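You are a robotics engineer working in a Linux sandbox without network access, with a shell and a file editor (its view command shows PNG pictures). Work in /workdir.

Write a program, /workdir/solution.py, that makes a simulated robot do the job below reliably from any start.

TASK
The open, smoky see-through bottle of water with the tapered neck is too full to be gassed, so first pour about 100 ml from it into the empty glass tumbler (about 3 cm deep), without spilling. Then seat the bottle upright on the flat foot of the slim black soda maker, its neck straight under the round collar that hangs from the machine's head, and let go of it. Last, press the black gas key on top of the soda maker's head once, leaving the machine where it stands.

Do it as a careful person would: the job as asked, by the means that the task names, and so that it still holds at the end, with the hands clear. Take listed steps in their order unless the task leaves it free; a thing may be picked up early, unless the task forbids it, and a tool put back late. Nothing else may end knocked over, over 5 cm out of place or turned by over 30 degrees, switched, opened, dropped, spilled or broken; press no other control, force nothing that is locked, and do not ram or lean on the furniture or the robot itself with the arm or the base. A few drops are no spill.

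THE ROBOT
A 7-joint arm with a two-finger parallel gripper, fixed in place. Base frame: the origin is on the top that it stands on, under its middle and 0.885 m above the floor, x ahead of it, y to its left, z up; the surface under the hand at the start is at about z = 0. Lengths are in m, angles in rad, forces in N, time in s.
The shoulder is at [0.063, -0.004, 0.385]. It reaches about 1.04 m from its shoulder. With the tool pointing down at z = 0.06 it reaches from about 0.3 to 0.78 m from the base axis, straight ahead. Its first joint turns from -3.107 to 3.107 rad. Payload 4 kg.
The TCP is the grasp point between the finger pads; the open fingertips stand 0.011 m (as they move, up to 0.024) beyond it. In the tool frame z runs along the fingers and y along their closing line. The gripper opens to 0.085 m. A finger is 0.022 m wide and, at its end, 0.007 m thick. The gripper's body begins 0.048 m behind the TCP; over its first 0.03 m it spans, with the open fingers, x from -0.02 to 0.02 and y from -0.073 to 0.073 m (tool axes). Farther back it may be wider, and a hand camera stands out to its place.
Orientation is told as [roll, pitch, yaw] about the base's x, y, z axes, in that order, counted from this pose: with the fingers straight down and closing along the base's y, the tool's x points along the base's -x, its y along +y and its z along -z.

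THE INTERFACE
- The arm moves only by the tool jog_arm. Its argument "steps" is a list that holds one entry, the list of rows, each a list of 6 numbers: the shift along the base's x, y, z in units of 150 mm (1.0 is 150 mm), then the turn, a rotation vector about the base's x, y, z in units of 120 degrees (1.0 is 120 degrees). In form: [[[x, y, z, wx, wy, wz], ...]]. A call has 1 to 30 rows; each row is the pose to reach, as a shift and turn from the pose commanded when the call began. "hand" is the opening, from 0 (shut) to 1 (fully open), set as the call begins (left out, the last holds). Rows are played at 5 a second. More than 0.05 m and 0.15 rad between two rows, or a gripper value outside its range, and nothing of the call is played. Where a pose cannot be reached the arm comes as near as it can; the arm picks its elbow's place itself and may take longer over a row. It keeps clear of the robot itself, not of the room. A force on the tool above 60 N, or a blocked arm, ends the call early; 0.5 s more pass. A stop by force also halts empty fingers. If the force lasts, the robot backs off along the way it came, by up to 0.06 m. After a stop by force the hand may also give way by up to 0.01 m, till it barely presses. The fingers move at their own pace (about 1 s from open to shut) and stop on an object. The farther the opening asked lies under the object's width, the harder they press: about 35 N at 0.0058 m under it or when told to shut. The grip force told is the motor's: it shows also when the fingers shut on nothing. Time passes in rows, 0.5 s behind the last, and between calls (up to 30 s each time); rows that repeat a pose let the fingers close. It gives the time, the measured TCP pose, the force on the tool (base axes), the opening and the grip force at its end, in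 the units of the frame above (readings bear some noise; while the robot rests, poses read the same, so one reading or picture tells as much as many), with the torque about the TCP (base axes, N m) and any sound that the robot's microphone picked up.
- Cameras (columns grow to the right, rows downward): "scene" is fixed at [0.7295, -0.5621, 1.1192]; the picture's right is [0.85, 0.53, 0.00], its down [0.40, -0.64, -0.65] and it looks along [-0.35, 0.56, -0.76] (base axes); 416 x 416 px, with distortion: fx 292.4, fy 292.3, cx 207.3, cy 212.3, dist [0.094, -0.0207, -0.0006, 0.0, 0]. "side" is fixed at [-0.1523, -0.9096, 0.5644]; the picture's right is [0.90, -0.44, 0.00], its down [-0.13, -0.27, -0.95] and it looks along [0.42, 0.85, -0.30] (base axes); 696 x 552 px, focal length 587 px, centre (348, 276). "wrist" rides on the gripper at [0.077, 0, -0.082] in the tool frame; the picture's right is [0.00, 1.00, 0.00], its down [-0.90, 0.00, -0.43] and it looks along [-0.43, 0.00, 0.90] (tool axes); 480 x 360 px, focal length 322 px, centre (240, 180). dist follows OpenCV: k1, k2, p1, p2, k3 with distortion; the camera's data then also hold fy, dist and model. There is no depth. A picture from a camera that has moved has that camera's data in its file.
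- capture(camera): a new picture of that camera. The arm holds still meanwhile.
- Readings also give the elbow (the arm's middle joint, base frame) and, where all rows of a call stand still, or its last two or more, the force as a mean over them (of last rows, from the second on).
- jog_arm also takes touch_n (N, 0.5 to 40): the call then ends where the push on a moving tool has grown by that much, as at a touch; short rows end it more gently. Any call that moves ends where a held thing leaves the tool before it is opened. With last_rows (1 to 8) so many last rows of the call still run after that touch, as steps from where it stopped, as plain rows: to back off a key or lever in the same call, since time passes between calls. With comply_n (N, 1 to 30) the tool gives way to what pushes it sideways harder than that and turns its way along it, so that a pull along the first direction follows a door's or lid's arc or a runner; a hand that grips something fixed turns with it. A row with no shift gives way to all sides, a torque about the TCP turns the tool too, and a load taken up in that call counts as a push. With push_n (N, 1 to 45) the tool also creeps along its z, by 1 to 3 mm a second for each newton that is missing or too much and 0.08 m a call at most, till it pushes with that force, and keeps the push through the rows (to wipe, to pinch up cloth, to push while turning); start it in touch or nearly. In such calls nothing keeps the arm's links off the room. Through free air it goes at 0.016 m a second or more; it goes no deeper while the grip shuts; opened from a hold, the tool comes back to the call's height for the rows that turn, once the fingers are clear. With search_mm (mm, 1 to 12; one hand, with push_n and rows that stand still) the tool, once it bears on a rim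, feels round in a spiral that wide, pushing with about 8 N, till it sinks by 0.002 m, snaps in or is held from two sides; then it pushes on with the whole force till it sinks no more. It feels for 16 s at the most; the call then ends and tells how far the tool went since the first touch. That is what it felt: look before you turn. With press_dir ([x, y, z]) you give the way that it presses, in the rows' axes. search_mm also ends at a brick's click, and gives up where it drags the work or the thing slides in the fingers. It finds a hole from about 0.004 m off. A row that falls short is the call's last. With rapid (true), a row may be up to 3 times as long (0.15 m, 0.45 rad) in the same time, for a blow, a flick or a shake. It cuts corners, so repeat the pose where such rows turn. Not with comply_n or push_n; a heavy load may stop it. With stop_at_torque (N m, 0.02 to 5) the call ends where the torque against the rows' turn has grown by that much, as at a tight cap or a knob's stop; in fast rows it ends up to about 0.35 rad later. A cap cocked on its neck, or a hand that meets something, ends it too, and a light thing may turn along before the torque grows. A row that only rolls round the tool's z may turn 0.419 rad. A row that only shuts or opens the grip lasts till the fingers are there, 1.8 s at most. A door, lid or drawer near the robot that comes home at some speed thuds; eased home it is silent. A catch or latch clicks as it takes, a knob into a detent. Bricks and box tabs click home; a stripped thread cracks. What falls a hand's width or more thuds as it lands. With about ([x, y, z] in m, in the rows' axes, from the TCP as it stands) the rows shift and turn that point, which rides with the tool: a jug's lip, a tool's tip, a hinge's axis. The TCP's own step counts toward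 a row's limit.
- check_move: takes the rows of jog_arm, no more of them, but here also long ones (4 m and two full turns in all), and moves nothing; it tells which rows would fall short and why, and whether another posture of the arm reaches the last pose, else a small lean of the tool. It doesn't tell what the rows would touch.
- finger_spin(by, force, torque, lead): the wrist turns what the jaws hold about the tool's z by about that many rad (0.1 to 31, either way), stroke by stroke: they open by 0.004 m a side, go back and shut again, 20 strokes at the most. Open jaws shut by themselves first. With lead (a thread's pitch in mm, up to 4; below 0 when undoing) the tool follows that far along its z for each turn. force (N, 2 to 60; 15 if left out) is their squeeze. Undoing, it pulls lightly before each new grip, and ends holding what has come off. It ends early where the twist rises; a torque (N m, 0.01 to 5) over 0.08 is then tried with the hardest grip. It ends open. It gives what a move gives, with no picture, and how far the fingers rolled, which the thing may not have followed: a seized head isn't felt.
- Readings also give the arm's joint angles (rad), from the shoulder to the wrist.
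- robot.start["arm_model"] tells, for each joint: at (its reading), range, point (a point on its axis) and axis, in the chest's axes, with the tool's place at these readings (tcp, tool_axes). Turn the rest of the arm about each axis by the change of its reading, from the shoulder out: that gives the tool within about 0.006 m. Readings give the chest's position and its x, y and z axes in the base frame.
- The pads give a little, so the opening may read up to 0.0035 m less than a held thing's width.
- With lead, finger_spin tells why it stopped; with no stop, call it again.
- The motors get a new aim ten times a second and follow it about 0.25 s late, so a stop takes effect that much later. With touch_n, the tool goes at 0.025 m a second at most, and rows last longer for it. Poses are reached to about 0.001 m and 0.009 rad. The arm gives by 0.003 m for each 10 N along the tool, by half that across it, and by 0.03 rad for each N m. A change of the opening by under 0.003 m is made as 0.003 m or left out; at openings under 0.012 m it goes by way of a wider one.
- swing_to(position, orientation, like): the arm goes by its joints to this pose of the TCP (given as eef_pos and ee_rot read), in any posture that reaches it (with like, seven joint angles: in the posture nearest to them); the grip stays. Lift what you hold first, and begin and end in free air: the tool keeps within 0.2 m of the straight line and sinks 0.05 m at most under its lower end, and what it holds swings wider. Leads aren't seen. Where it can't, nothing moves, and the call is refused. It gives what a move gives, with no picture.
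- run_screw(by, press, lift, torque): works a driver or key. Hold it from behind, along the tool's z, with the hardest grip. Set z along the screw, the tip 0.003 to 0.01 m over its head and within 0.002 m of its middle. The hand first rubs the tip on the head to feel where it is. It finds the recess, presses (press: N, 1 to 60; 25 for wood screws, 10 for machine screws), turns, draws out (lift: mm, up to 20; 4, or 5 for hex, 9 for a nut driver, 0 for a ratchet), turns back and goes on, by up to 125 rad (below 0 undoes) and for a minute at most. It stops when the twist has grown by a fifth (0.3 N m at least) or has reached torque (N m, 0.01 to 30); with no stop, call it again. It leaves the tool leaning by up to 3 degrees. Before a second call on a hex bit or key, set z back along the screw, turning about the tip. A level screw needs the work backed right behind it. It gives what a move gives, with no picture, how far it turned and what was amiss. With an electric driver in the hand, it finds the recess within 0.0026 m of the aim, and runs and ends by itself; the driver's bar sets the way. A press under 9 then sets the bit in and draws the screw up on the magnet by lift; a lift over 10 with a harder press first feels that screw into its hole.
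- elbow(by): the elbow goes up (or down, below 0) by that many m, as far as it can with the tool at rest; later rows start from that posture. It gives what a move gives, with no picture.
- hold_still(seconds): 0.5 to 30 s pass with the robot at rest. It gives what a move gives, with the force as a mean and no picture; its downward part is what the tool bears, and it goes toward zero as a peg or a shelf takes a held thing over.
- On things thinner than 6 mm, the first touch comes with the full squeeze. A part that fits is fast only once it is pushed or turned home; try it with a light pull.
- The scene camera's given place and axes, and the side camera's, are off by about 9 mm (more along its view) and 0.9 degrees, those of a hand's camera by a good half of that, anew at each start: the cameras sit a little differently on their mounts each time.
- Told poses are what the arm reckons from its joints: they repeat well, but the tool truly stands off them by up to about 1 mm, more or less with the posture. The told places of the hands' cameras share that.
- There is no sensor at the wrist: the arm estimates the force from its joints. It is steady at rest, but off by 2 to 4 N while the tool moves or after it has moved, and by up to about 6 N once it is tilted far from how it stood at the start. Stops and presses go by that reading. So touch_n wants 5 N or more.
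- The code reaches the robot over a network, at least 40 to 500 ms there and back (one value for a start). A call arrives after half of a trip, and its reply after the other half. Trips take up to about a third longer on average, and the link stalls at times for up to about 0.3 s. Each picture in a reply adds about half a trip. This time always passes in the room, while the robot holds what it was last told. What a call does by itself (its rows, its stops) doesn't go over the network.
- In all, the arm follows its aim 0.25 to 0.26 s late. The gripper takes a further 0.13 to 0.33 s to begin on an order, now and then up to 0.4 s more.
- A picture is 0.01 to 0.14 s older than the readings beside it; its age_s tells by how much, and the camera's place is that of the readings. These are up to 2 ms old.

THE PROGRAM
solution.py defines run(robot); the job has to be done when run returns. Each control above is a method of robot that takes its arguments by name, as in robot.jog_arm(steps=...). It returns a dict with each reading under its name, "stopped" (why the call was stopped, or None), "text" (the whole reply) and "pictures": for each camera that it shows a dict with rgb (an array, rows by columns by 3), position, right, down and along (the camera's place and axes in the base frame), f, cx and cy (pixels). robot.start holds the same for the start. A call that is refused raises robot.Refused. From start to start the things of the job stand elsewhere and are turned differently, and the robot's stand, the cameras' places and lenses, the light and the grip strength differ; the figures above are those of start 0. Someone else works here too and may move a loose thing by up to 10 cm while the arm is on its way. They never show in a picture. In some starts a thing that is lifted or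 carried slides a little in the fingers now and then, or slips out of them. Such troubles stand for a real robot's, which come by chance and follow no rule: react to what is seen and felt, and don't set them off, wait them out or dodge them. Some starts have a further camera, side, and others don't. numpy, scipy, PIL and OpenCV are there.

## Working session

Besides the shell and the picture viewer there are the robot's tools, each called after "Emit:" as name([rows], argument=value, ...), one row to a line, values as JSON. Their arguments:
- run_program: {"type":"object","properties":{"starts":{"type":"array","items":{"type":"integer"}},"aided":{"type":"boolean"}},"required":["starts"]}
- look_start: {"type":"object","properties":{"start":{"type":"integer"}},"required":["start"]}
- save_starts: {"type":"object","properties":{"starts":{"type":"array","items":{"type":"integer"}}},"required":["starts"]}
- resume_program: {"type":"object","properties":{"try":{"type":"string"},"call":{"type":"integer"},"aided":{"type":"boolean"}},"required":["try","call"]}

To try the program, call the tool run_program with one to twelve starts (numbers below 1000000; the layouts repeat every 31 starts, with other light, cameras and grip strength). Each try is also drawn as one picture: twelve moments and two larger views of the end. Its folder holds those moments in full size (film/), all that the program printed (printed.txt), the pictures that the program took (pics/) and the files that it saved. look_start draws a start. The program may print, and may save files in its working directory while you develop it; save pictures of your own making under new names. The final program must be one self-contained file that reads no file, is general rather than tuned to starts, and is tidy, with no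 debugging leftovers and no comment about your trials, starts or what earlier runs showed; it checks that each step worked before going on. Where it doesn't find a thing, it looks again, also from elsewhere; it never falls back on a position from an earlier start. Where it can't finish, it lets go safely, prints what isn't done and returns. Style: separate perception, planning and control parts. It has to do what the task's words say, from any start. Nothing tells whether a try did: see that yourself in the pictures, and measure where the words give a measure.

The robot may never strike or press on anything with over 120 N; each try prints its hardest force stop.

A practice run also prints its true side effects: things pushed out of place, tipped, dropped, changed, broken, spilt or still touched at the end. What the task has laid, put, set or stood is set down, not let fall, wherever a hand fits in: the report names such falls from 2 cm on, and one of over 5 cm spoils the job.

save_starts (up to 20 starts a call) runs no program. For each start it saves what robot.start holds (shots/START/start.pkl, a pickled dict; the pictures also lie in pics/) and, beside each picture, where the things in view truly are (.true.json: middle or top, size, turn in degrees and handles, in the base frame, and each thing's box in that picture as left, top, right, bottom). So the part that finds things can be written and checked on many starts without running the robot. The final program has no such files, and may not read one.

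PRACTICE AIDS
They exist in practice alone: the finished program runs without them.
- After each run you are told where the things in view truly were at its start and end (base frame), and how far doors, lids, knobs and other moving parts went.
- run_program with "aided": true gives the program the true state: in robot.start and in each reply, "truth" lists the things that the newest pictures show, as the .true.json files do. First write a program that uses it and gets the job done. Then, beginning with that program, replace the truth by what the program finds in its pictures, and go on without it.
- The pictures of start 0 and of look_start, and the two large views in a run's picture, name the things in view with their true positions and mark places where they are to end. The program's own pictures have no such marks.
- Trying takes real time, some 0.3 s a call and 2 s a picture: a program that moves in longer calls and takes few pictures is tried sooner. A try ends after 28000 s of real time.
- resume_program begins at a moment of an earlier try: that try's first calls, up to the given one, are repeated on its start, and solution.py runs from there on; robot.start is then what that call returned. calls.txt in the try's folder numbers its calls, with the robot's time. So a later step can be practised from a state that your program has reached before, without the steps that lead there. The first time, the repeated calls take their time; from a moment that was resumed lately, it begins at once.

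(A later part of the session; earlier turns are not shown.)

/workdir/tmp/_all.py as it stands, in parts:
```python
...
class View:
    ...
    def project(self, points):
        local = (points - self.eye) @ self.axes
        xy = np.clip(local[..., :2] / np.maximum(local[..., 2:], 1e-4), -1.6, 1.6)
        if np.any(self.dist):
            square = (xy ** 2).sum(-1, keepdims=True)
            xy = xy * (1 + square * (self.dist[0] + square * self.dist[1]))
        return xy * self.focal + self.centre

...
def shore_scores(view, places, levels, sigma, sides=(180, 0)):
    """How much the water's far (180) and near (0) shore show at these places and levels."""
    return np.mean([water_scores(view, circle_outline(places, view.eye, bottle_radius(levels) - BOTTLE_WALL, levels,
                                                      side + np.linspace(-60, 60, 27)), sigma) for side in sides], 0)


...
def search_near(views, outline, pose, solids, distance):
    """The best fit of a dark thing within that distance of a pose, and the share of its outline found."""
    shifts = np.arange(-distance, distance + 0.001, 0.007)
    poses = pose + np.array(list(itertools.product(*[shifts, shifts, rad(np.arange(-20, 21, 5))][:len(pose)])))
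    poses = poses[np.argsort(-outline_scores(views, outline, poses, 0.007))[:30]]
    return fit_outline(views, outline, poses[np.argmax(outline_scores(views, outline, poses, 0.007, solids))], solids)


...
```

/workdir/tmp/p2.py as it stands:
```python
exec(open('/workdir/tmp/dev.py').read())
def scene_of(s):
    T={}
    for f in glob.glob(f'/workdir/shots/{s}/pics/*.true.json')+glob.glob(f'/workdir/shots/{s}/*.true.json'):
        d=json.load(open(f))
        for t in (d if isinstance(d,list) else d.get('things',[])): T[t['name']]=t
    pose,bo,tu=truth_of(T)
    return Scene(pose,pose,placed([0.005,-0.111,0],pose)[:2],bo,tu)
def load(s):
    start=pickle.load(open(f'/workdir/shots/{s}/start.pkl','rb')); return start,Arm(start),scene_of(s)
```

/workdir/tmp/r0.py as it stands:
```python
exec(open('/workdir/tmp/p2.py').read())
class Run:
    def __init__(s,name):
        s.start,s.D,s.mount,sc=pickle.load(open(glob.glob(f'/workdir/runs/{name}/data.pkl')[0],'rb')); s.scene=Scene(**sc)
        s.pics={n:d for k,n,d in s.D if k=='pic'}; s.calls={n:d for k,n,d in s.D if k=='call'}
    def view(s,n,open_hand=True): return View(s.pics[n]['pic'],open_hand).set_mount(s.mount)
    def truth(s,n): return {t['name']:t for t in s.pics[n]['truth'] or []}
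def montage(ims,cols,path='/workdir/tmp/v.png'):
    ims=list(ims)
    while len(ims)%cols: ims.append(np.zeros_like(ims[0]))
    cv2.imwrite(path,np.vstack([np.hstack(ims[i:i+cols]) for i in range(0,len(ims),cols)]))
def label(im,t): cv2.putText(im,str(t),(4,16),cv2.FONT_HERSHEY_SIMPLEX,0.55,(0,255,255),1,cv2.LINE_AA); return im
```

Emit:
run_program(starts=[31,32,33,35,36,37], aided=true)

```text
start 31: the program ran to its end; ended at 358 s after 158 calls; force stops 0; side effects: none; picture: runs/015_start31/film.png
truly, at the start (base frame, m): soda bottle middle [0.334, -0.013, 0.111], turned -90.0 degrees; tumbler middle [0.215, -0.318, 0.046], turned 178.0 degrees; soda maker stand top [0.733, 0.151, 0.016], turned -45.0 degrees; soda maker gas key middle [0.751, 0.168, 0.34], slid to -0.0 (shut 0.0, open 0.004)
truly, at the end (base frame, m): tumbler middle [0.215, -0.318, 0.046], turned 178.0 degrees; soda maker gas key middle [0.751, 0.168, 0.34], slid to -0.0 (shut 0.0, open 0.004); ice maker lid middle [0.603, 0.295, 0.407], turned to -0.0 degrees (shut 0.0, open 100.0); coffee canister lid middle [0.815, 0.076, 0.21], turned 135.0 degrees; soda maker middle [0.768, 0.18, 0.19], turned -45.0 degrees; ice maker ice key middle [0.421, 0.407, 0.416], slid to -0.0 (shut 0.0, open 0.004); coffee canister middle [0.815, 0.076, 0.1], turned 135.0 degrees; ice maker middle [0.548, 0.35, 0.205], turned 45.0 degrees
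truly, parts that move: soda maker gas key slides from 0 (shut) to 4 (open) mm: -0 at the start, -0 to 4 on the way, -0 at the end; ice maker lid turns from 0 (shut) to 100 (open) degrees: -0 at the start, -0 to -0 on the way, -0 at the end; ice maker ice key slides from 0 (shut) to 4 (open) mm: -0 at the start, -0 to -0 on the way, -0 at the end; coffee machine lid turns from 0 (shut) to 100 (open) degrees: -0 at the start, -0 to -0 on the way, -0 at the end; soda maker bottle collar slides from 0 (shut) to 30 (open) mm: 0 at the start, 0 to 0 on the way, 0 at the end

start 32: the program ran to its end; ended at 338 s after 147 calls; force stops 0; side effects: none; picture: runs/015_start32/film.png
truly, at the start (base frame, m): soda bottle middle [0.494, 0.035, 0.111], turned 130.0 degrees; tumbler middle [0.215, -0.351, 0.046], turned 51.0 degrees; soda maker gas key middle [0.751, 0.168, 0.34], slid to -0.0 (shut 0.0, open 0.004)
truly, at the end (base frame, m): soda bottle middle [0.734, 0.153, 0.127], turned 93.0 degrees; tumbler middle [0.215, -0.351, 0.046], turned 51.0 degrees; ice maker lid middle [0.603, 0.295, 0.407], turned to -0.0 degrees (shut 0.0, open 100.0); coffee canister lid middle [0.815, 0.076, 0.21], turned 135.0 degrees; soda maker middle [0.768, 0.18, 0.19], turned -45.0 degrees; ice maker ice key middle [0.421, 0.407, 0.416], slid to -0.0 (shut 0.0, open 0.004)
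truly, parts that move: soda maker gas key slides from 0 (shut) to 4 (open) mm: -0 at the start, -0 to 4 on the way, -0 at the end; ice maker lid turns from 0 (shut) to 100 (open) degrees: -0 at the start, -0 to -0 on the way, -0 at the end; ice maker ice key slides from 0 (shut) to 4 (open) mm: -0 at the start, -0 to -0 on the way, -0 at the end; coffee machine lid turns from 0 (shut) to 100 (open) degrees: -0 at the start, -0 to -0 on the way, -0 at the end; soda maker bottle collar slides from 0 (shut) to 30 (open) mm: 0 at the start, 0 to 0 on the way, 0 at the end

start 33: the program ran to its end; ended at 725 s after 307 calls; force stops 0; side effects: spilled 137 ml or g; something was spilt; picture: runs/015_start33/film.png
truly, at the start (base frame, m): soda bottle middle [0.229, 0.429, 0.111], turned 1.0 degrees; tumbler middle [0.36, -0.029, 0.046], turned -174.0 degrees; soda maker stand top [0.312, 0.625, 0.016], turned 0.0 degrees; soda maker gas key middle [0.312, 0.65, 0.34], slid to -0.0 (shut 0.0, open 0.004); ice maker lid middle [0.119, 0.635, 0.407], turned to -0.0 degrees (shut 0.0, open 100.0); coffee machine lid middle [-0.254, 0.392, 0.346], turned to -0.0 degrees (shut 0.0, open 100.0); coffee machine middle [-0.255, 0.398, 0.167], turned 180.0 degrees; ice maker middle [0.04, 0.635, 0.205], turned 90.0 degrees; ice maker plug middle [-0.06, 0.297, 0.09], turned 180.0 degrees
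truly, at the end (base frame, m): soda bottle middle [0.446, 0.103, 0.038], turned 4.0 degrees; tumbler middle [0.36, -0.029, 0.046], turned -174.0 degrees; soda maker stand top [0.312, 0.625, 0.016], turned 0.0 degrees; soda maker gas key middle [0.312, 0.65, 0.34], slid to -0.0 (shut 0.0, open 0.004); coffee canister lid middle [0.422, 0.63, 0.21], turned 180.0 degrees; soda maker bottle collar middle [0.312, 0.625, 0.269], slid to 0.0 (shut 0.0, open 0.03); coffee canister middle [0.422, 0.63, 0.1], turned 180.0 degrees; soda maker middle [0.316, 0.67, 0.19], turned 0.0 degrees
truly, parts that move: soda maker gas key slides from 0 (shut) to 4 (open) mm: -0 at the start, -0 to -0 on the way, -0 at the end; ice maker lid turns from 0 (shut) to 100 (open) degrees: -0 at the start, -0 to -0 on the way, -0 at the end; coffee machine lid turns from 0 (shut) to 100 (open) degrees: -0 at the start, -0 to -0 on the way, -0 at the end; soda maker bottle collar slides from 0 (shut) to 30 (open) mm: 0 at the start, 0 to 0 on the way, 0 at the end; ice maker ice key slides from 0 (shut) to 4 (open) mm: -0 at the start, -0 to -0 on the way, -0 at the end
Not done: seating the bottle, pressing the gas key (the bottle was not found standing on the table).

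start 35: the program ran to its end; ended at 486 s after 230 calls; force stops 0; side effects: none; picture: runs/015_start35/film.png
truly, at the start (base frame, m): soda bottle middle [0.334, -0.03, 0.111], turned -77.0 degrees; tumbler middle [0.144, -0.199, 0.046], turned 89.0 degrees; soda maker stand top [0.733, 0.151, 0.016], turned -45.0 degrees; soda maker gas key middle [0.751, 0.168, 0.34], slid to -0.0 (shut 0.0, open 0.004); ice maker lid middle [0.603, 0.295, 0.407], turned to -0.0 degrees (shut 0.0, open 100.0); ice maker ice key middle [0.421, 0.407, 0.416], slid to -0.0 (shut 0.0, open 0.004)
truly, at the end (base frame, m): soda bottle middle [0.732, 0.149, 0.127], turned -107.0 degrees; tumbler middle [0.144, -0.199, 0.046], turned 89.0 degrees; soda maker stand top [0.733, 0.151, 0.016], turned -45.0 degrees; soda maker gas key middle [0.751, 0.168, 0.34], slid to -0.0 (shut 0.0, open 0.004); ice maker lid middle [0.603, 0.295, 0.407], turned to -0.0 degrees (shut 0.0, open 100.0); soda maker bottle collar middle [0.733, 0.151, 0.269], slid to 0.0 (shut 0.0, open 0.03); coffee canister lid middle [0.815, 0.076, 0.21], turned 135.0 degrees; soda maker middle [0.768, 0.18, 0.19], turned -45.0 degrees; ice maker ice key middle [0.421, 0.407, 0.416], slid to -0.0 (shut 0.0, open 0.004)
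truly, parts that move: soda maker gas key slides from 0 (shut) to 4 (open) mm: -0 at the start, -0 to 4 on the way, -0 at the end; ice maker lid turns from 0 (shut) to 100 (open) degrees: -0 at the start, -0 to -0 on the way, -0 at the end; ice maker ice key slides from 0 (shut) to 4 (open) mm: -0 at the start, -0 to -0 on the way, -0 at the end; coffee machine lid turns from 0 (shut) to 100 (open) degrees: -0 at the start, -0 to -0 on the way, -0 at the end; soda maker bottle collar slides from 0 (shut) to 30 (open) mm: 0 at the start, 0 to 0 on the way, 0 at the end

start 36: the program ran to its end; ended at 403 s after 191 calls; force stops 0; side effects: none; picture: runs/015_start36/film.png
truly, at the start (base frame, m): soda bottle middle [0.516, -0.02, 0.111], turned -29.0 degrees; tumbler middle [0.272, 0.287, 0.046], turned -51.0 degrees; soda maker stand top [0.775, 0.038, 0.016], turned -90.0 degrees; soda maker gas key middle [0.8, 0.038, 0.34], slid to -0.0 (shut 0.0, open 0.004); ice maker ice key middle [0.735, 0.44, 0.416], slid to -0.0 (shut 0.0, open 0.004); coffee machine lid middle [0.542, 0.605, 0.346], turned to -0.0 degrees (shut 0.0, open 100.0); ice maker lid middle [0.785, 0.232, 0.407], turned to -0.0 degrees (shut 0.0, open 100.0); ice maker plug middle [0.447, 0.41, 0.09], turned 90.0 degrees
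truly, at the end (base frame, m): soda bottle middle [0.773, 0.038, 0.127], turned -69.0 degrees; tumbler middle [0.272, 0.287, 0.046], turned -51.0 degrees; soda maker gas key middle [0.8, 0.038, 0.34], slid to -0.0 (shut 0.0, open 0.004); ice maker lid middle [0.785, 0.232, 0.407], turned to -0.0 degrees (shut 0.0, open 100.0); soda maker bottle collar middle [0.775, 0.038, 0.269], slid to 0.0 (shut 0.0, open 0.03); coffee canister lid middle [0.78, -0.072, 0.21], turned 90.0 degrees; soda maker middle [0.82, 0.035, 0.19], turned -90.0 degrees; ice maker ice key middle [0.735, 0.44, 0.416], slid to -0.0 (shut 0.0, open 0.004)
truly, parts that move: soda maker gas key slides from 0 (shut) to 4 (open) mm: -0 at the start, -0 to 4 on the way, -0 at the end; ice maker ice key slides from 0 (shut) to 4 (open) mm: -0 at the start, -0 to -0 on the way, -0 at the end; coffee machine lid turns from 0 (shut) to 100 (open) degrees: -0 at the start, -0 to -0 on the way, -0 at the end; ice maker lid turns from 0 (shut) to 100 (open) degrees: -0 at the start, -0 to -0 on the way, -0 at the end; soda maker bottle collar slides from 0 (shut) to 30 (open) mm: 0 at the start, 0 to 0 on the way, 0 at the end

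start 37: the program ran to its end; ended at 348 s after 148 calls; force stops 0; side effects: none; picture: runs/015_start37/film.png
truly, at the start (base frame, m): soda bottle middle [0.374, 0.265, 0.111], turned -22.0 degrees; tumbler middle [0.029, 0.267, 0.046], turned 152.0 degrees; soda maker stand top [0.556, 0.61, 0.016], turned -45.0 degrees; soda maker gas key middle [0.574, 0.628, 0.34], slid to -0.0 (shut 0.0, open 0.004)
truly, at the end (base frame, m): soda bottle middle [0.555, 0.609, 0.127], turned -79.0 degrees; tumbler middle [0.029, 0.267, 0.046], turned 152.0 degrees; ice maker lid middle [0.427, 0.754, 0.407], turned to -0.0 degrees (shut 0.0, open 100.0); soda maker bottle collar middle [0.557, 0.61, 0.269], slid to 0.0001 (shut 0.0, open 0.03); coffee canister lid middle [0.638, 0.536, 0.21], turned 135.0 degrees; soda maker middle [0.591, 0.64, 0.19], turned -45.0 degrees; ice maker ice key middle [0.244, 0.866, 0.416], slid to -0.0 (shut 0.0, open 0.004)
truly, parts that move: soda maker gas key slides from 0 (shut) to 4 (open) mm: -0 at the start, -0 to 4 on the way, -0 at the end; ice maker lid turns from 0 (shut) to 100 (open) degrees: -0 at the start, -0 to -0 on the way, -0 at the end; soda maker bottle collar slides from 0 (shut) to 30 (open) mm: 0 at the start, 0 to 0.1 on the way, 0.1 at the end; ice maker ice key slides from 0 (shut) to 4 (open) mm: -0 at the start, -0 to -0 on the way, -0 at the end
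```

```bash
cd /workdir && python tmp/B.py '015*' 2>&1 | cut -c1-230
```

```text
== 015_start31  end  357.9 
     39.6  #16 bottle NOT located s0.88 [0.334, -0.013, 0.111]
     82.3  #39 shift [ 1.  -4.3] -3.4deg 0.88 
    176.3  #79 shift [ 3.1 -5.9] -5.1deg 0.50 
    265.1  #120 shift [-13.7 -14.8] 4.0deg 0.81 
    265.1 ! check_grip Setback the bottle slid in the fingers
   levels [0.1178, 0.0835] poured [140] in hand [[22, 140]] grasps 4 swings 31 bottle err max 2.0 held min 0.51 seat off 0.0 maker err 0.9
== 015_start32  end  337.7 
    106.5  #47 bottle err 3.6 s0.70
    118.8  #53 shift [-2.8  0.4] -0.8deg 0.86 
    159.6  #73 shift [ 2. -3.] -0.1deg 0.52 
   levels [0.117, 0.0923] poured [101] in hand [[68, 105]] grasps 4 swings 23 bottle err max 3.6 held min 0.53 seat off 2.2 maker err 2.2
== 015_start33 Not done: seating the bottle, pressing the gas key (the bottle was not found standing on the table). end  724.0 
    178.2  #73 shift [2.2 1.2] 0.2deg 0.55 ERR [ 1.9 -0.3  3.3] -2deg
    178.2  #74 shift [2.5 1.2] 0.1deg 0.54 ERR [ 2.1 -0.5  3.3] -2deg
    185.5  #76 shift [ 3.6 -4.4] -3.5deg 0.51 
    204.4  #82 shift [-2.7  0.5] -1.0deg 0.53 
    211.4  #85 shift [ 0.9 -2.5] -5.7deg 0.54 
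    211.4 ! check_grip Setback the bottle slid in the fingers
    260.9  #108 shift [ -8.1 -22.7] 6.4deg 0.64 ERR [ 5.9 -0.2 -9.1] -29deg
    260.9 ! check_grip Setback the bottle slid in the fingers
    268.1  #111 bottle NOT located s0.27 [0.446, 0.103, 0.038]
    273.4  #114 bottle NOT located s0.30 [0.446, 0.103, 0.038]
    280.4  #117 bottle NOT located s0.30 [0.446, 0.103, 0.038]
    280.4  survey again
    320.5  #133 bottle NOT located s0.16 [0.446, 0.103, 0.038]
    325.0  #135 bottle NOT located s0.28 [0.446, 0.103, 0.038]
    331.4  #138 bottle NOT located s0.40 [0.446, 0.103, 0.038]
    333.9  #140 bottle NOT located s0.44 [0.446, 0.103, 0.038]
    337.5  #142 bottle NOT located s0.14 [0.446, 0.103, 0.038]
    337.5 ! look_at Trouble no free way to that pose
    337.5  survey again
    386.0  #162 bottle NOT located s0.36 [0.446, 0.103, 0.038]
    388.9  #164 bottle NOT located s0.26 [0.446, 0.103, 0.038]
    391.4  #166 bottle NOT located s0.28 [0.446, 0.103, 0.038]
    397.5  #169 bottle NOT located s0.32 [0.446, 0.103, 0.038]
    397.5 ! look_at Trouble no free way to that pose
    397.5  survey again
    439.8  #186 bottle NOT located s0.20 [0.446, 0.103, 0.038]
    456.2  #191 bottle NOT located s0.24 [0.446, 0.103, 0.038]
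    471.5  #197 bottle NOT located s0.13 [0.446, 0.103, 0.038]
    471.5 ! look_at Trouble no free way to that pose
    478.4  #200 bottle NOT located s0.28 [0.446, 0.103, 0.038]
    481.8  #202 bottle NOT located s0.24 [0.446, 0.103, 0.038]
    481.8 ! _search Trouble the bottle was not found standing on the table
    484.2  #204 bottle NOT located s0.26 [0.446, 0.103, 0.038]
    490.9  #207 bottle NOT located s0.28 [0.446, 0.103, 0.038]
    490.9  survey again
    550.8  #234 bottle NOT located s0.34 [0.446, 0.103, 0.038]
    554.5  #236 bottle NOT located s0.30 [0.446, 0.103, 0.038]
    557.2  #238 bottle NOT located s0.28 [0.446, 0.103, 0.038]
    563.4  #241 bottle NOT located s0.26 [0.446, 0.103, 0.038]
    568.2  #243 bottle NOT located s0.28 [0.446, 0.103, 0.038]
    571.8  #245 bottle NOT located s0.26 [0.446, 0.103, 0.038]
    571.8  survey again
    618.2  #262 bottle NOT located s0.18 [0.446, 0.103, 0.038]
    622.8  #264 bottle NOT located s0.36 [0.446, 0.103, 0.038]
    629.4  #267 bottle NOT located s0.24 [0.446, 0.103, 0.038]
    634.3  #269 bottle NOT located s0.34 [0.446, 0.103, 0.038]
    646.6  #274 bottle NOT located s0.22 [0.446, 0.103, 0.038]
    646.6 ! look_at Trouble no free way to that pose
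    646.6  survey again
    688.6  #290 bottle NOT located s0.32 [0.446, 0.103, 0.038]
    694.7  #293 bottle NOT located s0.28 [0.446, 0.103, 0.038]
    711.3  #302 bottle NOT located s0.12 [0.446, 0.103, 0.038]
    711.3 ! look_at Trouble no free way to that pose
    719.3  #305 bottle NOT located s0.24 [0.446, 0.103, 0.038]
    724.0  #307 bottle NOT located s0.30 [0.446, 0.103, 0.038]
    724.0 ! _search Trouble the bottle was not found standing on the table
   levels [0.1173, 0.0933] poured [98] in hand [[86]] grasps 3 swings 150 bottle err max 1.2 held min 0.51 seat off 538.9 maker err 1.4
== 015_start35  end  486.4 
     42.6  #20 bottle NOT located s1.00 [0.334, -0.03, 0.111]
     44.6  #22 bottle NOT located s0.98 [0.334, -0.03, 0.111]
     48.1  #24 bottle NOT located s0.18 [0.334, -0.03, 0.111]
     52.0  #26 bottle NOT located s0.94 [0.334, -0.03, 0.111]
     53.6  #28 bottle NOT located s0.40 [0.334, -0.03, 0.111]
     55.5  #30 bottle NOT located s1.00 [0.334, -0.03, 0.111]
     55.5  survey again
    102.9  #51 bottle NOT located s0.24 [0.334, -0.03, 0.111]
    105.0  #53 bottle NOT located s0.40 [0.334, -0.03, 0.111]
    119.2  #60 bottle NOT located s0.00 [0.334, -0.03, 0.111]
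    120.8  #62 bottle NOT located s0.00 [0.334, -0.03, 0.111]
    123.7  #64 bottle NOT located s0.24 [0.334, -0.03, 0.111]
    126.6  #66 bottle NOT located s0.00 [0.334, -0.03, 0.111]
    126.6  survey again
    171.6  #85 bottle NOT located s0.98 [0.334, -0.03, 0.111]
    174.6  #87 bottle NOT located s1.00 [0.334, -0.03, 0.111]
    174.6  survey again
    215.2  #103 bottle NOT located s0.96 [0.334, -0.03, 0.111]
    217.5  #105 bottle NOT located s1.00 [0.334, -0.03, 0.111]
    220.9  #107 bottle NOT located s0.26 [0.334, -0.03, 0.111]
    223.8  #109 bottle NOT located s0.96 [0.334, -0.03, 0.111]
    344.3  #167 shift [ 2.6 -1.6] -1.9deg 0.57 
   levels [0.1168, 0.0913] poured [104] in hand [[73, 104]] grasps 3 swings 84 bottle err max 2.2 held min 0.56 seat off 2.2 maker err 0.6
== 015_start36  end  403.1 
     36.9  #16 bottle NOT located s0.96 [0.516, -0.02, 0.111]
     38.4  #18 bottle NOT located s0.96 [0.516, -0.02, 0.111]
     49.5  #24 bottle NOT located s0.00 [0.516, -0.02, 0.111]
     49.5  survey again
    146.8 ! look_at Trouble the robot refused a motion (row 1 steps farther than a row can; nothing moved)
    167.5  #72 bottle NOT located s0.26 [0.518, -0.017, 0.111]
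    258.6  #117 shift [ 2.6 -0.6] -1.8deg 0.62 
   levels [0.133, 0.117, 0.0915] poured [65, 169] in hand [[85, 108]] grasps 3 swings 63 bottle err max 2.1 held min 0.61 seat off 2.0 maker err 1.4
== 015_start37  end  347.4 
    272.7  #117 shift [ -1.2 -14.3] 0.1deg 0.96 
    305.6  #131 shift [-2.7 -3.9] -3.0deg 0.81 
   levels [0.1178, 0.094] poured [97] in hand [[77, 81, 96]] grasps 3 swings 24 bottle err max 0.9 held min 0.61 seat off 2.2 maker err 0.6
```

View /workdir/runs/015_start33/film.png

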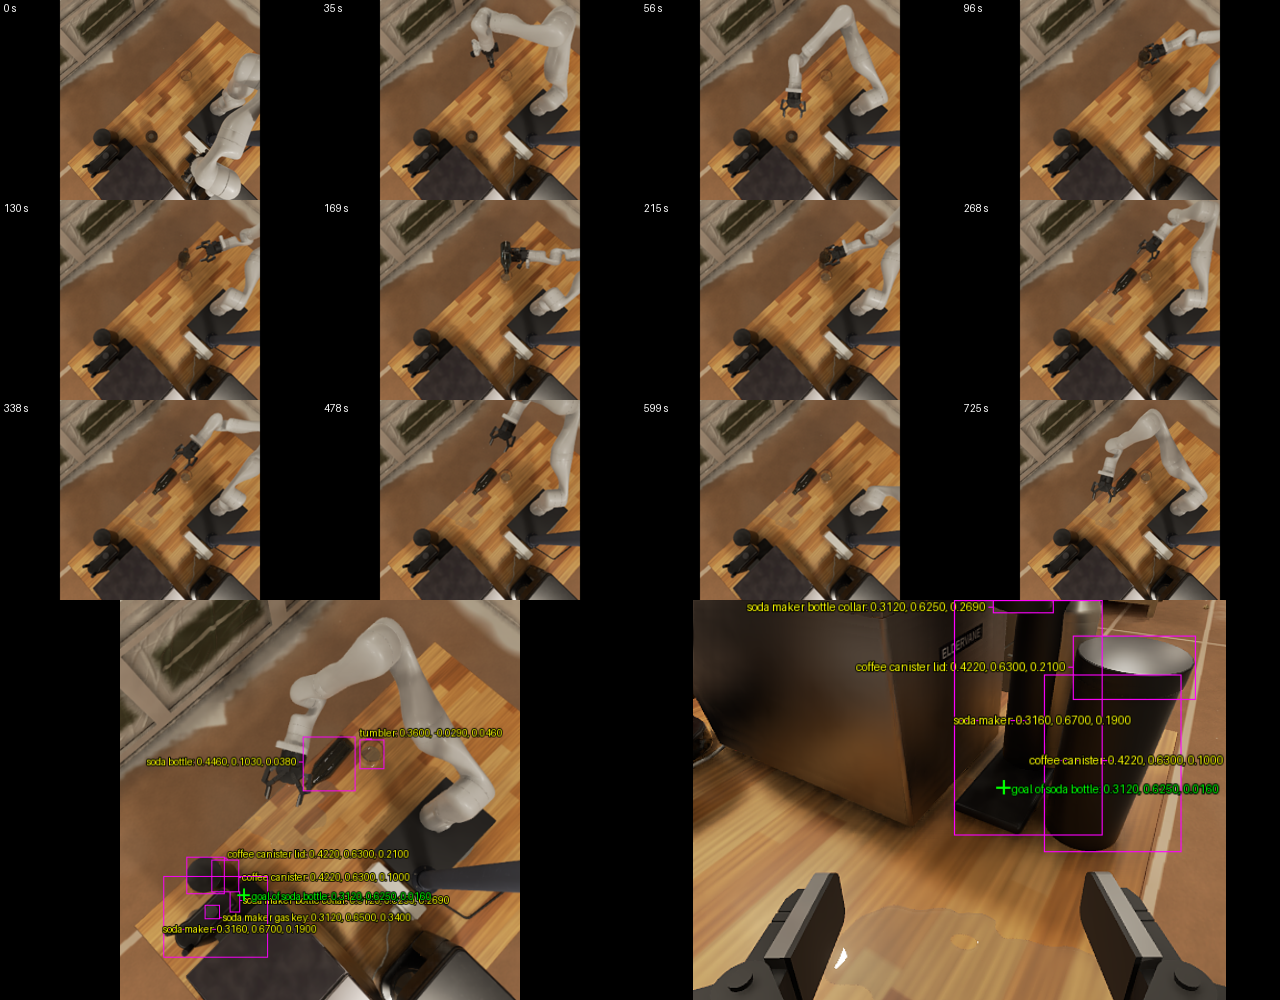

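```bash
cd /workdir && awk '$1>=238 && $1<=270' runs/015_start33/log.txt | cut -c1-210; cat tmp/r1.py
```

```text
 239.5            . #96 swing  tcp [0.417, -0.2204, 0.2501] F [-1.3, 1.0, -0.8] op 0.0851  gf 0 
 239.5            > look_ahead  
 239.5              . #97 picture wrist  soda bottle [0.448, -0.107, 0.111]  tumbler [0.36, -0.029, 0.046] 
 239.5                  < fit_outline bottle_outline [0.4548, -0.1001]  = ([0.4483, -0.1061], 0.8600) cpu 0.0
 239.5                < search_near bottle_outline [0.4478, -0.1071] 0.0210  = ([0.4483, -0.1061], 0.8600) cpu 0.0
 239.5                < water_level   = 0.0933 cpu 0.0
 239.5              < locate_bottle    = True cpu 0.1
 239.5              < rim_missing  [0.3603, -0.0292] [0.4483, -0.1061, 0.0] <(3, 3)>  = False cpu 0.0
 239.5            < look_ahead  = True cpu 0.1
 242.8            . #98 rows 9  tcp [0.418, -0.2196, 0.1244] F [-1.1, 1.9, 1.1] op 0.0851  gf 0 
 245.2            . #99 rows 8 {'touch_n': 9.0} tcp [0.4181, -0.2207, 0.1003] F [-2.2, 0.3, 1.7] op 0.0851  gf 0 
 245.2            > look_ahead  
 245.2              . #100 picture wrist  soda bottle [0.448, -0.107, 0.111]  tumbler [0.36, -0.029, 0.046] 
 245.2                  < fit_outline bottle_outline [0.4483, -0.0991]  = ([0.4484, -0.1075], 0.8710) cpu 0.0
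 245.2                < search_near bottle_outline [0.4483, -0.1061] 0.0210  = ([0.4484, -0.1075], 0.8710) cpu 0.0
 245.2                < water_level   = 0.0933 cpu 0.0
 245.2              < locate_bottle    = True cpu 0.1
 245.2              < rim_missing  [0.3603, -0.0292] [0.4484, -0.1075, 0.0] <(3, 3)>  = False cpu 0.0
 245.2            < look_ahead  = True cpu 0.1
 245.2        < face_bottle  = True cpu 0.4
 245.2      < line_up  = Carry([0.4484, -0.1075, 0.015, 1.309]->[0.3124, 0.5114, 0.015, 1.6609] cost 16.4) cpu 1.5
 245.2      > carry  Carry([0.4484, -0.1075, 0.015, 1.309]->[0.3124, 0.5114, 0.015, 1.6609] cost 16.4) 
 245.2        > grasp  Grip(0.1000 18.0 0.0070) 1.3090 
 247.3          . #101 rows 3  tcp [0.4293, -0.1764, 0.1004] F [1.3, 0.0, 1.0] op 0.0851  gf 0 
 247.3          . #102 picture wrist  soda bottle [0.448, -0.107, 0.111]  tumbler [0.36, -0.029, 0.046] 
 247.3              < fit_outline bottle_outline [0.4484, -0.1005]  = ([0.448, -0.1073], 0.6571) cpu 0.0
 247.3            < search_near bottle_outline [0.4484, -0.1075] 0.0210  = ([0.448, -0.1073], 0.6571) cpu 0.0
 247.3            < find_standing  [0.4484, -0.1075] 0.0933  = [0.4479, -0.107] cpu 0.4
 247.3            < water_level   = 0.0933 cpu 0.0
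 247.3          < locate_bottle    = True cpu 0.5
 251.4          . #103 rows 11  tcp [0.4461, -0.114, 0.0994] F [0.5, 1.4, 2.8] op 0.0851  gf 0 
 253.5          . #104 rows 1 {'hand': 0.0} tcp [0.4462, -0.1143, 0.0995] F [0.1, 1.2, 2.5] op 0.0749  gf 33 
 254.7        . #105 rows 2  tcp [0.446, -0.1139, 0.1156] F [-2.1, 0.8, -4.5] op 0.0749  gf 33 
 254.7            . #106 picture wrist  soda bottle [0.448, -0.107, 0.127]  tumbler [0.36, -0.029, 0.046] 
 254.7            < find_held  0.1000 0.0933  = ([-0.0009, -0.0002, 0.0017, 0.0187, -0.0012], 0.9247) cpu 1.3
 254.7            < rim_missing  [0.3603, -0.0292] [0.4479, -0.1071, 0.0156] <(3, 3)>  = False cpu 0.0
 254.7          < held_shift  Grip(0.1000 18.0 0.0070)  = [-0.0009, -0.0002, 0.0017, 0.0187, -0.0012] cpu 1.3
 254.7        < check_grip  0.0180  = False cpu 1.3
 260.9        . #107 rows 18  tcp [0.4518, 0.0338, 0.1147] F [-2.0, 0.9, -3.3] op 0.0749  gf 30 
 260.9            . #108 picture wrist  soda bottle [0.452, 0.028, 0.112] 35 tumbler [0.36, -0.029, 0.046] 
 260.9            < find_held  0.1000 0.0933  = ([-0.0081, -0.0001, -0.0227, 0.1111, -0.004], 0.6441) cpu 1.3
 260.9            < rim_missing  [0.3603, -0.0292] [0.4517, 0.0413, 0.0147] <(3, 3)>  = False cpu 0.0
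 260.9          < held_shift  Grip(0.1000 18.0 0.0070)  = [-0.0081, -0.0001, -0.0227, 0.1111, -0.004] cpu 1.3
 260.9        ! check_grip Setback the bottle slid in the fingers
 260.9      ! carry Setback the bottle slid in the fingers
 260.9      > set_down  
 260.9        > lower  
 264.0        . #109 rows 1 {'hand': 1.0} tcp [0.4519, 0.0336, 0.1149] F [-1.5, 1.4, 0.3] op 0.0851  gf 0 
 268.1        . #110 rows 16  tcp [0.4583, -0.0971, 0.1294] F [-1.7, 0.1, 0.8] op 0.0851  gf 0 
 268.1        > open_hand  
 268.1      > look_ahead  
 268.1        . #111 picture wrist  soda bottle [0.446, 0.103, 0.038] 89 tumbler [0.36, -0.029, 0.046] 
 268.1            < fit_outline bottle_outline [0.4389, 0.0268]  = ([0.4377, 0.0318], 0.2703) cpu 0.1
 268.1          < search_near bottle_outline [0.4529, 0.0198] 0.0210  = ([0.4377, 0.0318], 0.2703) cpu 0.1
 268.1          < find_standing  [0.4529, 0.0198] 0.0933  = None cpu 0.4
 268.1        < locate_bottle    = False cpu 0.5
 268.1        < rim_missing  [0.3603, -0.0292] [0.4529, 0.0198, 0.0] <(3, 3)>  = False cpu 0.0
 268.1        > rise  
exec(open('/workdir/tmp/r0.py').read())
ims=[]
for a in sys.argv[2:]:
    run,n=a.split(':'); R=Run(run); n=int(n); ims.append(label(up(R.view(n),1,0.55),a))
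montage(ims,int(sys.argv[1]))
```

```bash
cd /workdir && python tmp/r1.py 3 015_start33:104 015_start33:108 015_start33:111 015_start31:120 015_start37:117 015_start35:20
```

```text
Traceback (most recent call last):
  File "/workdir/tmp/r1.py", line 4, in <module>
    run,n=a.split(':'); R=Run(run); n=int(n); ims.append(label(up(R.view(n),1,0.55),a))
                                                                  ~~~~~~^^^
  File "<string>", line 6, in view
KeyError: 104
```

View /workdir/tmp/v.png

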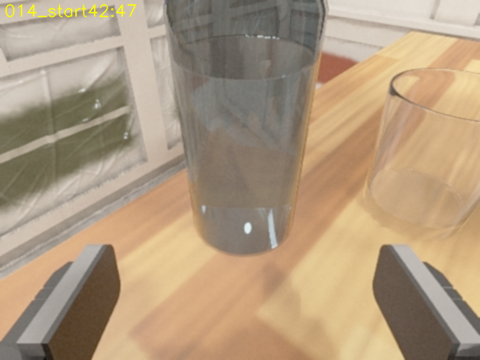

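```bash
cd /workdir && python tmp/r1.py 3 015_start33:106 015_start33:108 015_start33:111 015_start31:120 015_start37:117 015_start35:20
```

```text
(no output)
```

View /workdir/tmp/v.png

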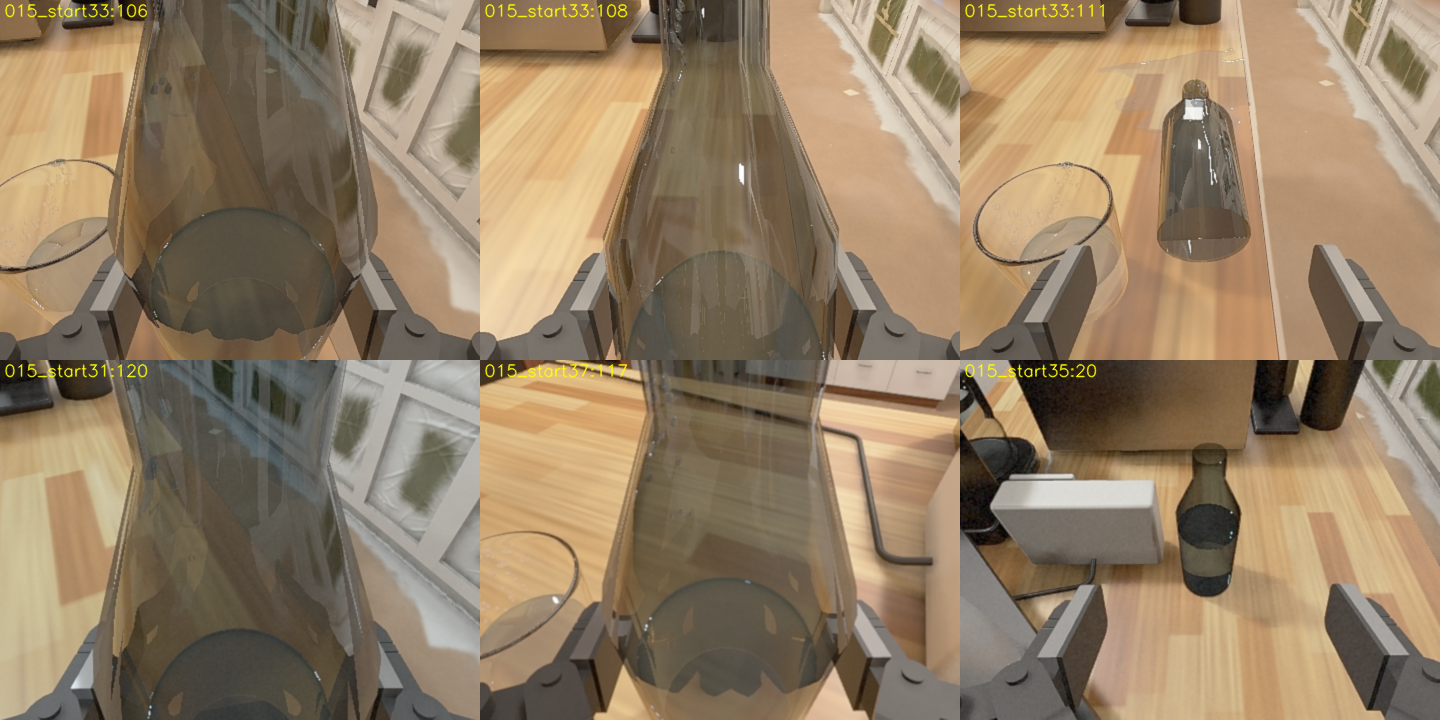

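```bash
cd /workdir && cat > tmp/y1.py <<'EOF'
exec(open('/workdir/tmp/r0.py').read())
ims=[]
for a in sys.argv[1:]:
    run,n=a.split(':'); R=Run(run); n=int(n); v=R.view(n); xy=np.array(R.truth(n)['soda bottle']['centre'][:2])
    place,share=search_near([v],bottle_outline,xy,[],0.007)
    levels=np.arange(0.045,0.19,0.00025); P=np.tile(place,(len(levels),1))
    far=shore_scores(v,P,levels,1.2,(180,)); near=shore_scores(v,P,levels,1.2,(0,))
    c=v.project(np.r_[place,0.11]).astype(int); im=up(v,1,0.55); im=cv2.copyMakeBorder(im,200,200,200,200,0)[c[1]+200-110:c[1]+200+110,c[0]+200-70:c[0]+200+70]
    im=cv2.resize(im,None,fx=2,fy=2,interpolation=cv2.INTER_CUBIC); g=np.full((440,200,3),255,np.uint8)
    for s,col in ((far,(0,0,255)),(near,(255,0,0)),((far+near)/2,(0,0,0))):
        cv2.polylines(g,[np.int32(np.c_[20+170*s,440-(levels-0.045)/0.145*440])],False,col,1)
    ims.append(label(np.hstack([im,g]),a)); print(a,share,levels[np.argmax(far+near)],((far+near)/2).max())
montage(ims,3)
EOF
python tmp/y1.py 015_start35:20 015_start35:22 015_start35:85 015_start36:16 015_start36:18 015_start31:16; grep -n "water_level" runs/015_start36/log.txt | head -12; awk '$1>=130 && $1<=150' runs/015_start36/log.txt | cut -c1-200 | tail -22
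```

```text
015_start35:20 1.0 0.11900000000000006 0.9056907551055806
015_start35:22 0.96 0.11650000000000006 0.9052418859719427
015_start35:85 0.98 0.11575000000000006 0.9090909090909091
015_start36:16 0.96 0.11625000000000006 0.9030874489935159
015_start36:18 0.96 0.11625000000000006 0.9069781833224826
015_start31:16 0.88 0.11750000000000006 0.7425723091921823
32:  36.9              < water_level   = None cpu 0.0
41:  38.4              < water_level   = None cpu 0.0
54:  49.5                < water_level   = None cpu 0.0
116: 167.5                < water_level   = 0.1330 cpu 0.0
127: 169.9              < water_level   = 0.1168 cpu 0.0
152: 181.6                < water_level   = 0.1163 cpu 0.0
161: 186.2                < water_level   = 0.1168 cpu 0.0
171: 187.7              < water_level   = 0.1170 cpu 0.0
203: 214.3            < water_level   = 0.1170 cpu 0.0
217: 218.4            < water_level   = 0.1170 cpu 0.0
236: 228.4          < water_level  sides=(180) = 0.1168 cpu 0.0
276: 260.4          < water_level  sides=(180) = 0.0960 cpu 0.0
 142.8              . #61 swing  tcp [-0.0217, 0.5707, 0.7109] F [-2.2, 1.0, 1.8] op 0.0853  gf 0 
 145.8              . #62 rows 26  tcp [-0.1101, 0.4965, 0.7847] F [-2.8, 0.0, 2.5] op 0.0853  gf 0 
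 146.8              . #63 rows 21  tcp [-0.1103, 0.4966, 0.7846] F [-3.0, -0.1, 2.5] op 0.0853  gf 0 
 146.8            ! look_at Trouble the robot refused a motion (row 1 steps farther than a row can; nothing moved)
 146.8            > look_at  bottle bottle_outline [0.542, -0.064] 0.1100 <(24,)> (42, 52) (0.3300, 0.3800) 
```

View /workdir/tmp/v.png

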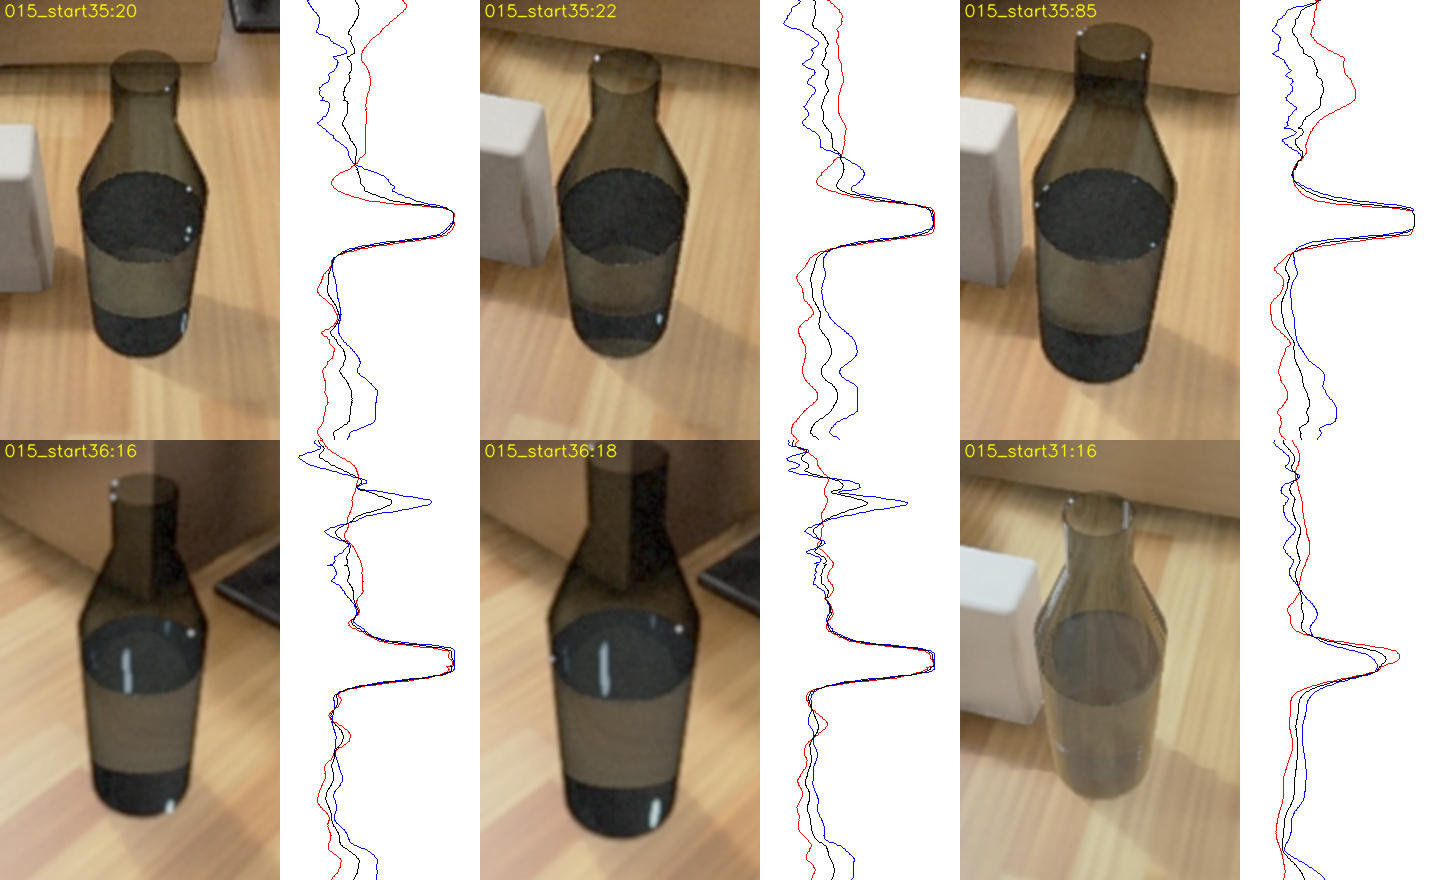

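```bash
cd /workdir && awk '$1>=128 && $1<=222' runs/015_start31/log.txt | grep -v "rim_missing\|held_shift\|rows" | cut -c1-170
```

```text
 129.5            . #57 swing  tcp [-0.0417, -0.7597, 0.2747] F [-2.4, 0.2, 0.7] op 0.0853  gf 0 
 133.1            . #58 swing  tcp [0.0718, -0.4536, 0.2498] F [0.2, -0.9, 1.0] op 0.0853  gf 0 
 133.1            > look_ahead  
 133.1              . #59 picture wrist  soda bottle [0.184, -0.434, 0.111]  tumbler [0.215, -0.318, 0.046] 
 133.1                  < fit_outline bottle_outline [0.1834, -0.4342]  = ([0.1844, -0.4338], 0.9574) cpu 0.0
 133.1                < search_near bottle_outline [0.1834, -0.4342] 0.0210  = ([0.1844, -0.4338], 0.9574) cpu 0.0
 133.1                < water_level   = 0.1175 cpu 0.0
 133.1              < locate_bottle    = True cpu 0.1
 133.1            < look_ahead  = True cpu 0.1
 138.5            > look_ahead  
 138.5              . #62 picture wrist  soda bottle [0.184, -0.434, 0.111]  tumbler [0.215, -0.318, 0.046] 
 138.5                  < fit_outline bottle_outline [0.1914, -0.4338]  = ([0.1833, -0.4339], 0.8621) cpu 0.0
 138.5                < search_near bottle_outline [0.1844, -0.4338] 0.0210  = ([0.1833, -0.4339], 0.8621) cpu 0.1
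 138.5                < water_level   = 0.1175 cpu 0.0
 138.5              < locate_bottle    = True cpu 0.1
 138.5            < look_ahead  = True cpu 0.1
 138.5        < face_bottle  = True cpu 0.6
 138.5      < line_up  = Carry([0.1833, -0.4339, 0.015, 0.1745]->[0.1993, -0.4373, 0.015, 0.1309] cost 8.1) cpu 15.4
 138.5      > carry  Carry([0.1833, -0.4339, 0.015, 0.1745]->[0.1993, -0.4373, 0.015, 0.1309] cost 8.1) 0.0080 
 138.5        > grasp  Grip(0.0830 13.0 0.0030) 0.1745 
 140.2          . #64 picture wrist  soda bottle [0.184, -0.434, 0.111]  tumbler [0.215, -0.318, 0.046] 
 140.2              < fit_outline bottle_outline [0.1903, -0.4339]  = ([0.1829, -0.4341], 0.9032) cpu 0.0
 140.2            < search_near bottle_outline [0.1833, -0.4339] 0.0210  = ([0.1829, -0.4341], 0.9032) cpu 0.0
 140.2            < water_level   = 0.1178 cpu 0.0
 140.2          < locate_bottle    = True cpu 0.1
 146.6            . #68 picture wrist  soda bottle [0.185, -0.433, 0.126]  tumbler [0.215, -0.318, 0.046] 
 146.6            < find_held  0.0830 0.1178  = ([0.0018, -0.0005, 0.0001, -0.0266, -0.0003], 0.8299) cpu 1.3
 146.6        < check_grip  0.0080  = False cpu 1.3
 150.5            . #70 picture wrist  soda bottle [0.201, -0.438, 0.126] 1 tumbler [0.215, -0.318, 0.046] 
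 150.5            < find_held  0.0830 0.1178  = ([0.0013, -0.0001, -0.0004, -0.0049, -0.0051], 0.7587) cpu 1.3
 150.5        < check_grip  0.0080  = False cpu 1.3
 150.5      > pour_portions  [0.1993, -0.4373, 0.015, 0.1309] 
 150.5          . #71 picture wrist  soda bottle [0.201, -0.438, 0.126] 1 tumbler [0.215, -0.318, 0.046] 
 150.5          < find_held  0.0830 None  = ([0.0012, -0.0004, 0.0003, 0.0046, -0.0019], 0.5402) cpu 1.2
 150.5          < water_level  sides=(180) = 0.1168 cpu 0.0
 150.5        < held_level  Grip(0.0830 13.0 0.0030)  = 0.1168 cpu 1.2
 150.5        > pour_out  [0.1993, -0.4373, 0.015, 0.1309] 1.4502 
 150.5          > tilt  [0.1993, -0.4373, 0.015, 0.1309] 0.9774 
 158.0              . #73 picture wrist  soda bottle [0.204, -0.414, 0.108] 56 tumbler [0.215, -0.318, 0.046] 
 158.0              < find_held  0.0830 None  = ([0.0024, -0.0001, -0.0016, -0.0022, 0.0011], 0.5587) cpu 1.2
 158.0          < check_grip  0.0280  = False cpu 1.2
 158.0          > tilt  [0.1993, -0.4373, 0.015, 0.1309] 1.2931 spin=0.3000
 162.0          > tilt  [0.1993, -0.4373, 0.015, 0.1309] 1.4380 spin=0.0600
 166.5          > tilt  [0.1993, -0.4373, 0.015, 0.1309] 1.4502 spin=0.0300
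 173.8          . #77  {'seconds': 5.0} tcp [0.1944, -0.453, 0.1208] F [-0.4, 2.3, -6.0] op 0.0727  gf 38 
 173.8          > tilt  [0.1993, -0.4373, 0.015, 0.1309] 0.9774 
 176.3              . #79 picture wrist  soda bottle [0.202, -0.418, 0.107] 55 tumbler [0.215, -0.318, 0.046] 
 176.3              < find_held  0.0830 None  = ([0.0031, -0.0002, -0.0059, -0.089, -0.0036], 0.5071) cpu 0.9
 176.3          < check_grip  inf  = True cpu 0.9
 176.3          > tilt  [0.1993, -0.4373, 0.015, 0.1309] 0.0000 
 182.7            . #82 picture wrist  soda bottle [0.198, -0.437, 0.127] 1 tumbler [0.215, -0.318, 0.046] 
 182.7            < find_held  0.0889 None  = ([-0.0015, -0.0009, 0.0015, -0.019, -0.0055], 0.5856) cpu 1.1
 182.7        < check_grip  0.0280  = False cpu 1.1
 182.7          . #83 picture wrist  soda bottle [0.198, -0.437, 0.127] 1 tumbler [0.215, -0.318, 0.046] 
 182.7          < find_held  0.0889 None  = ([-0.0013, -0.0007, 0.0016, -0.0187, -0.0047], 0.5859) cpu 1.1
 182.7          < water_level  sides=(180) = 0.1115 cpu 0.0
 182.7        < held_level  Grip(0.0889 18.1 0.0061)  = 0.1115 cpu 1.1
 182.7        > pour_out  [0.1993, -0.4373, 0.015, 0.1309] 1.5000 
 182.7          > tilt  [0.1993, -0.4373, 0.015, 0.1309] 0.9774 
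 189.9              . #85 picture wrist  soda bottle [0.201, -0.414, 0.11] 56 tumbler [0.215, -0.318, 0.046] 
 189.9              < find_held  0.0889 None  = ([-0.0003, -0.0004, 0.0001, -0.004, 0.0016], 0.5761) cpu 1.0
 189.9          < check_grip  0.0280  = False cpu 1.0
 189.9          > tilt  [0.1993, -0.4373, 0.015, 0.1309] 1.3429 spin=0.3000
 193.9          > tilt  [0.1993, -0.4373, 0.015, 0.1309] 1.4878 spin=0.0600
 198.6          > tilt  [0.1993, -0.4373, 0.015, 0.1309] 1.5000 spin=0.0300
 206.2          . #89  {'seconds': 5.0} tcp [0.192, -0.4461, 0.1271] F [-0.8, 0.8, -3.7] op 0.0727  gf 37 
 206.2          > tilt  [0.1993, -0.4373, 0.015, 0.1309] 0.9774 
 208.9              . #91 picture wrist  soda bottle [0.201, -0.414, 0.109] 56 tumbler [0.215, -0.318, 0.046] 
 208.9              < find_held  0.0889 None  = ([-0.001, -0.0002, -0.0005, -0.0019, 0.002], 0.5703) cpu 1.2
 208.9          < check_grip  inf  = False cpu 1.2
 208.9          > tilt  [0.1993, -0.4373, 0.015, 0.1309] 0.0000 
 215.7            . #94 picture wrist  soda bottle [0.198, -0.438, 0.128] 1 tumbler [0.215, -0.318, 0.046] 
 215.7            < find_held  0.0889 None  = ([-0.0007, -0.0002, 0.0017, -0.0256, -0.0052], 0.6010) cpu 1.1
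 215.7        < check_grip  0.0280  = False cpu 1.2
 215.7          . #95 picture wrist  soda bottle [0.198, -0.438, 0.127] 1 tumbler [0.215, -0.318, 0.046] 
 215.7          < find_held  0.0889 None  = ([-0.0008, -0.0003, 0.0015, -0.0222, -0.004], 0.6115) cpu 1.1
 215.7          < water_level  sides=(180) = 0.0823 cpu 0.0
 215.7        < held_level  Grip(0.0889 18.1 0.0061)  = 0.0823 cpu 1.2
 215.7      > set_down  
 215.7        > lower  
```

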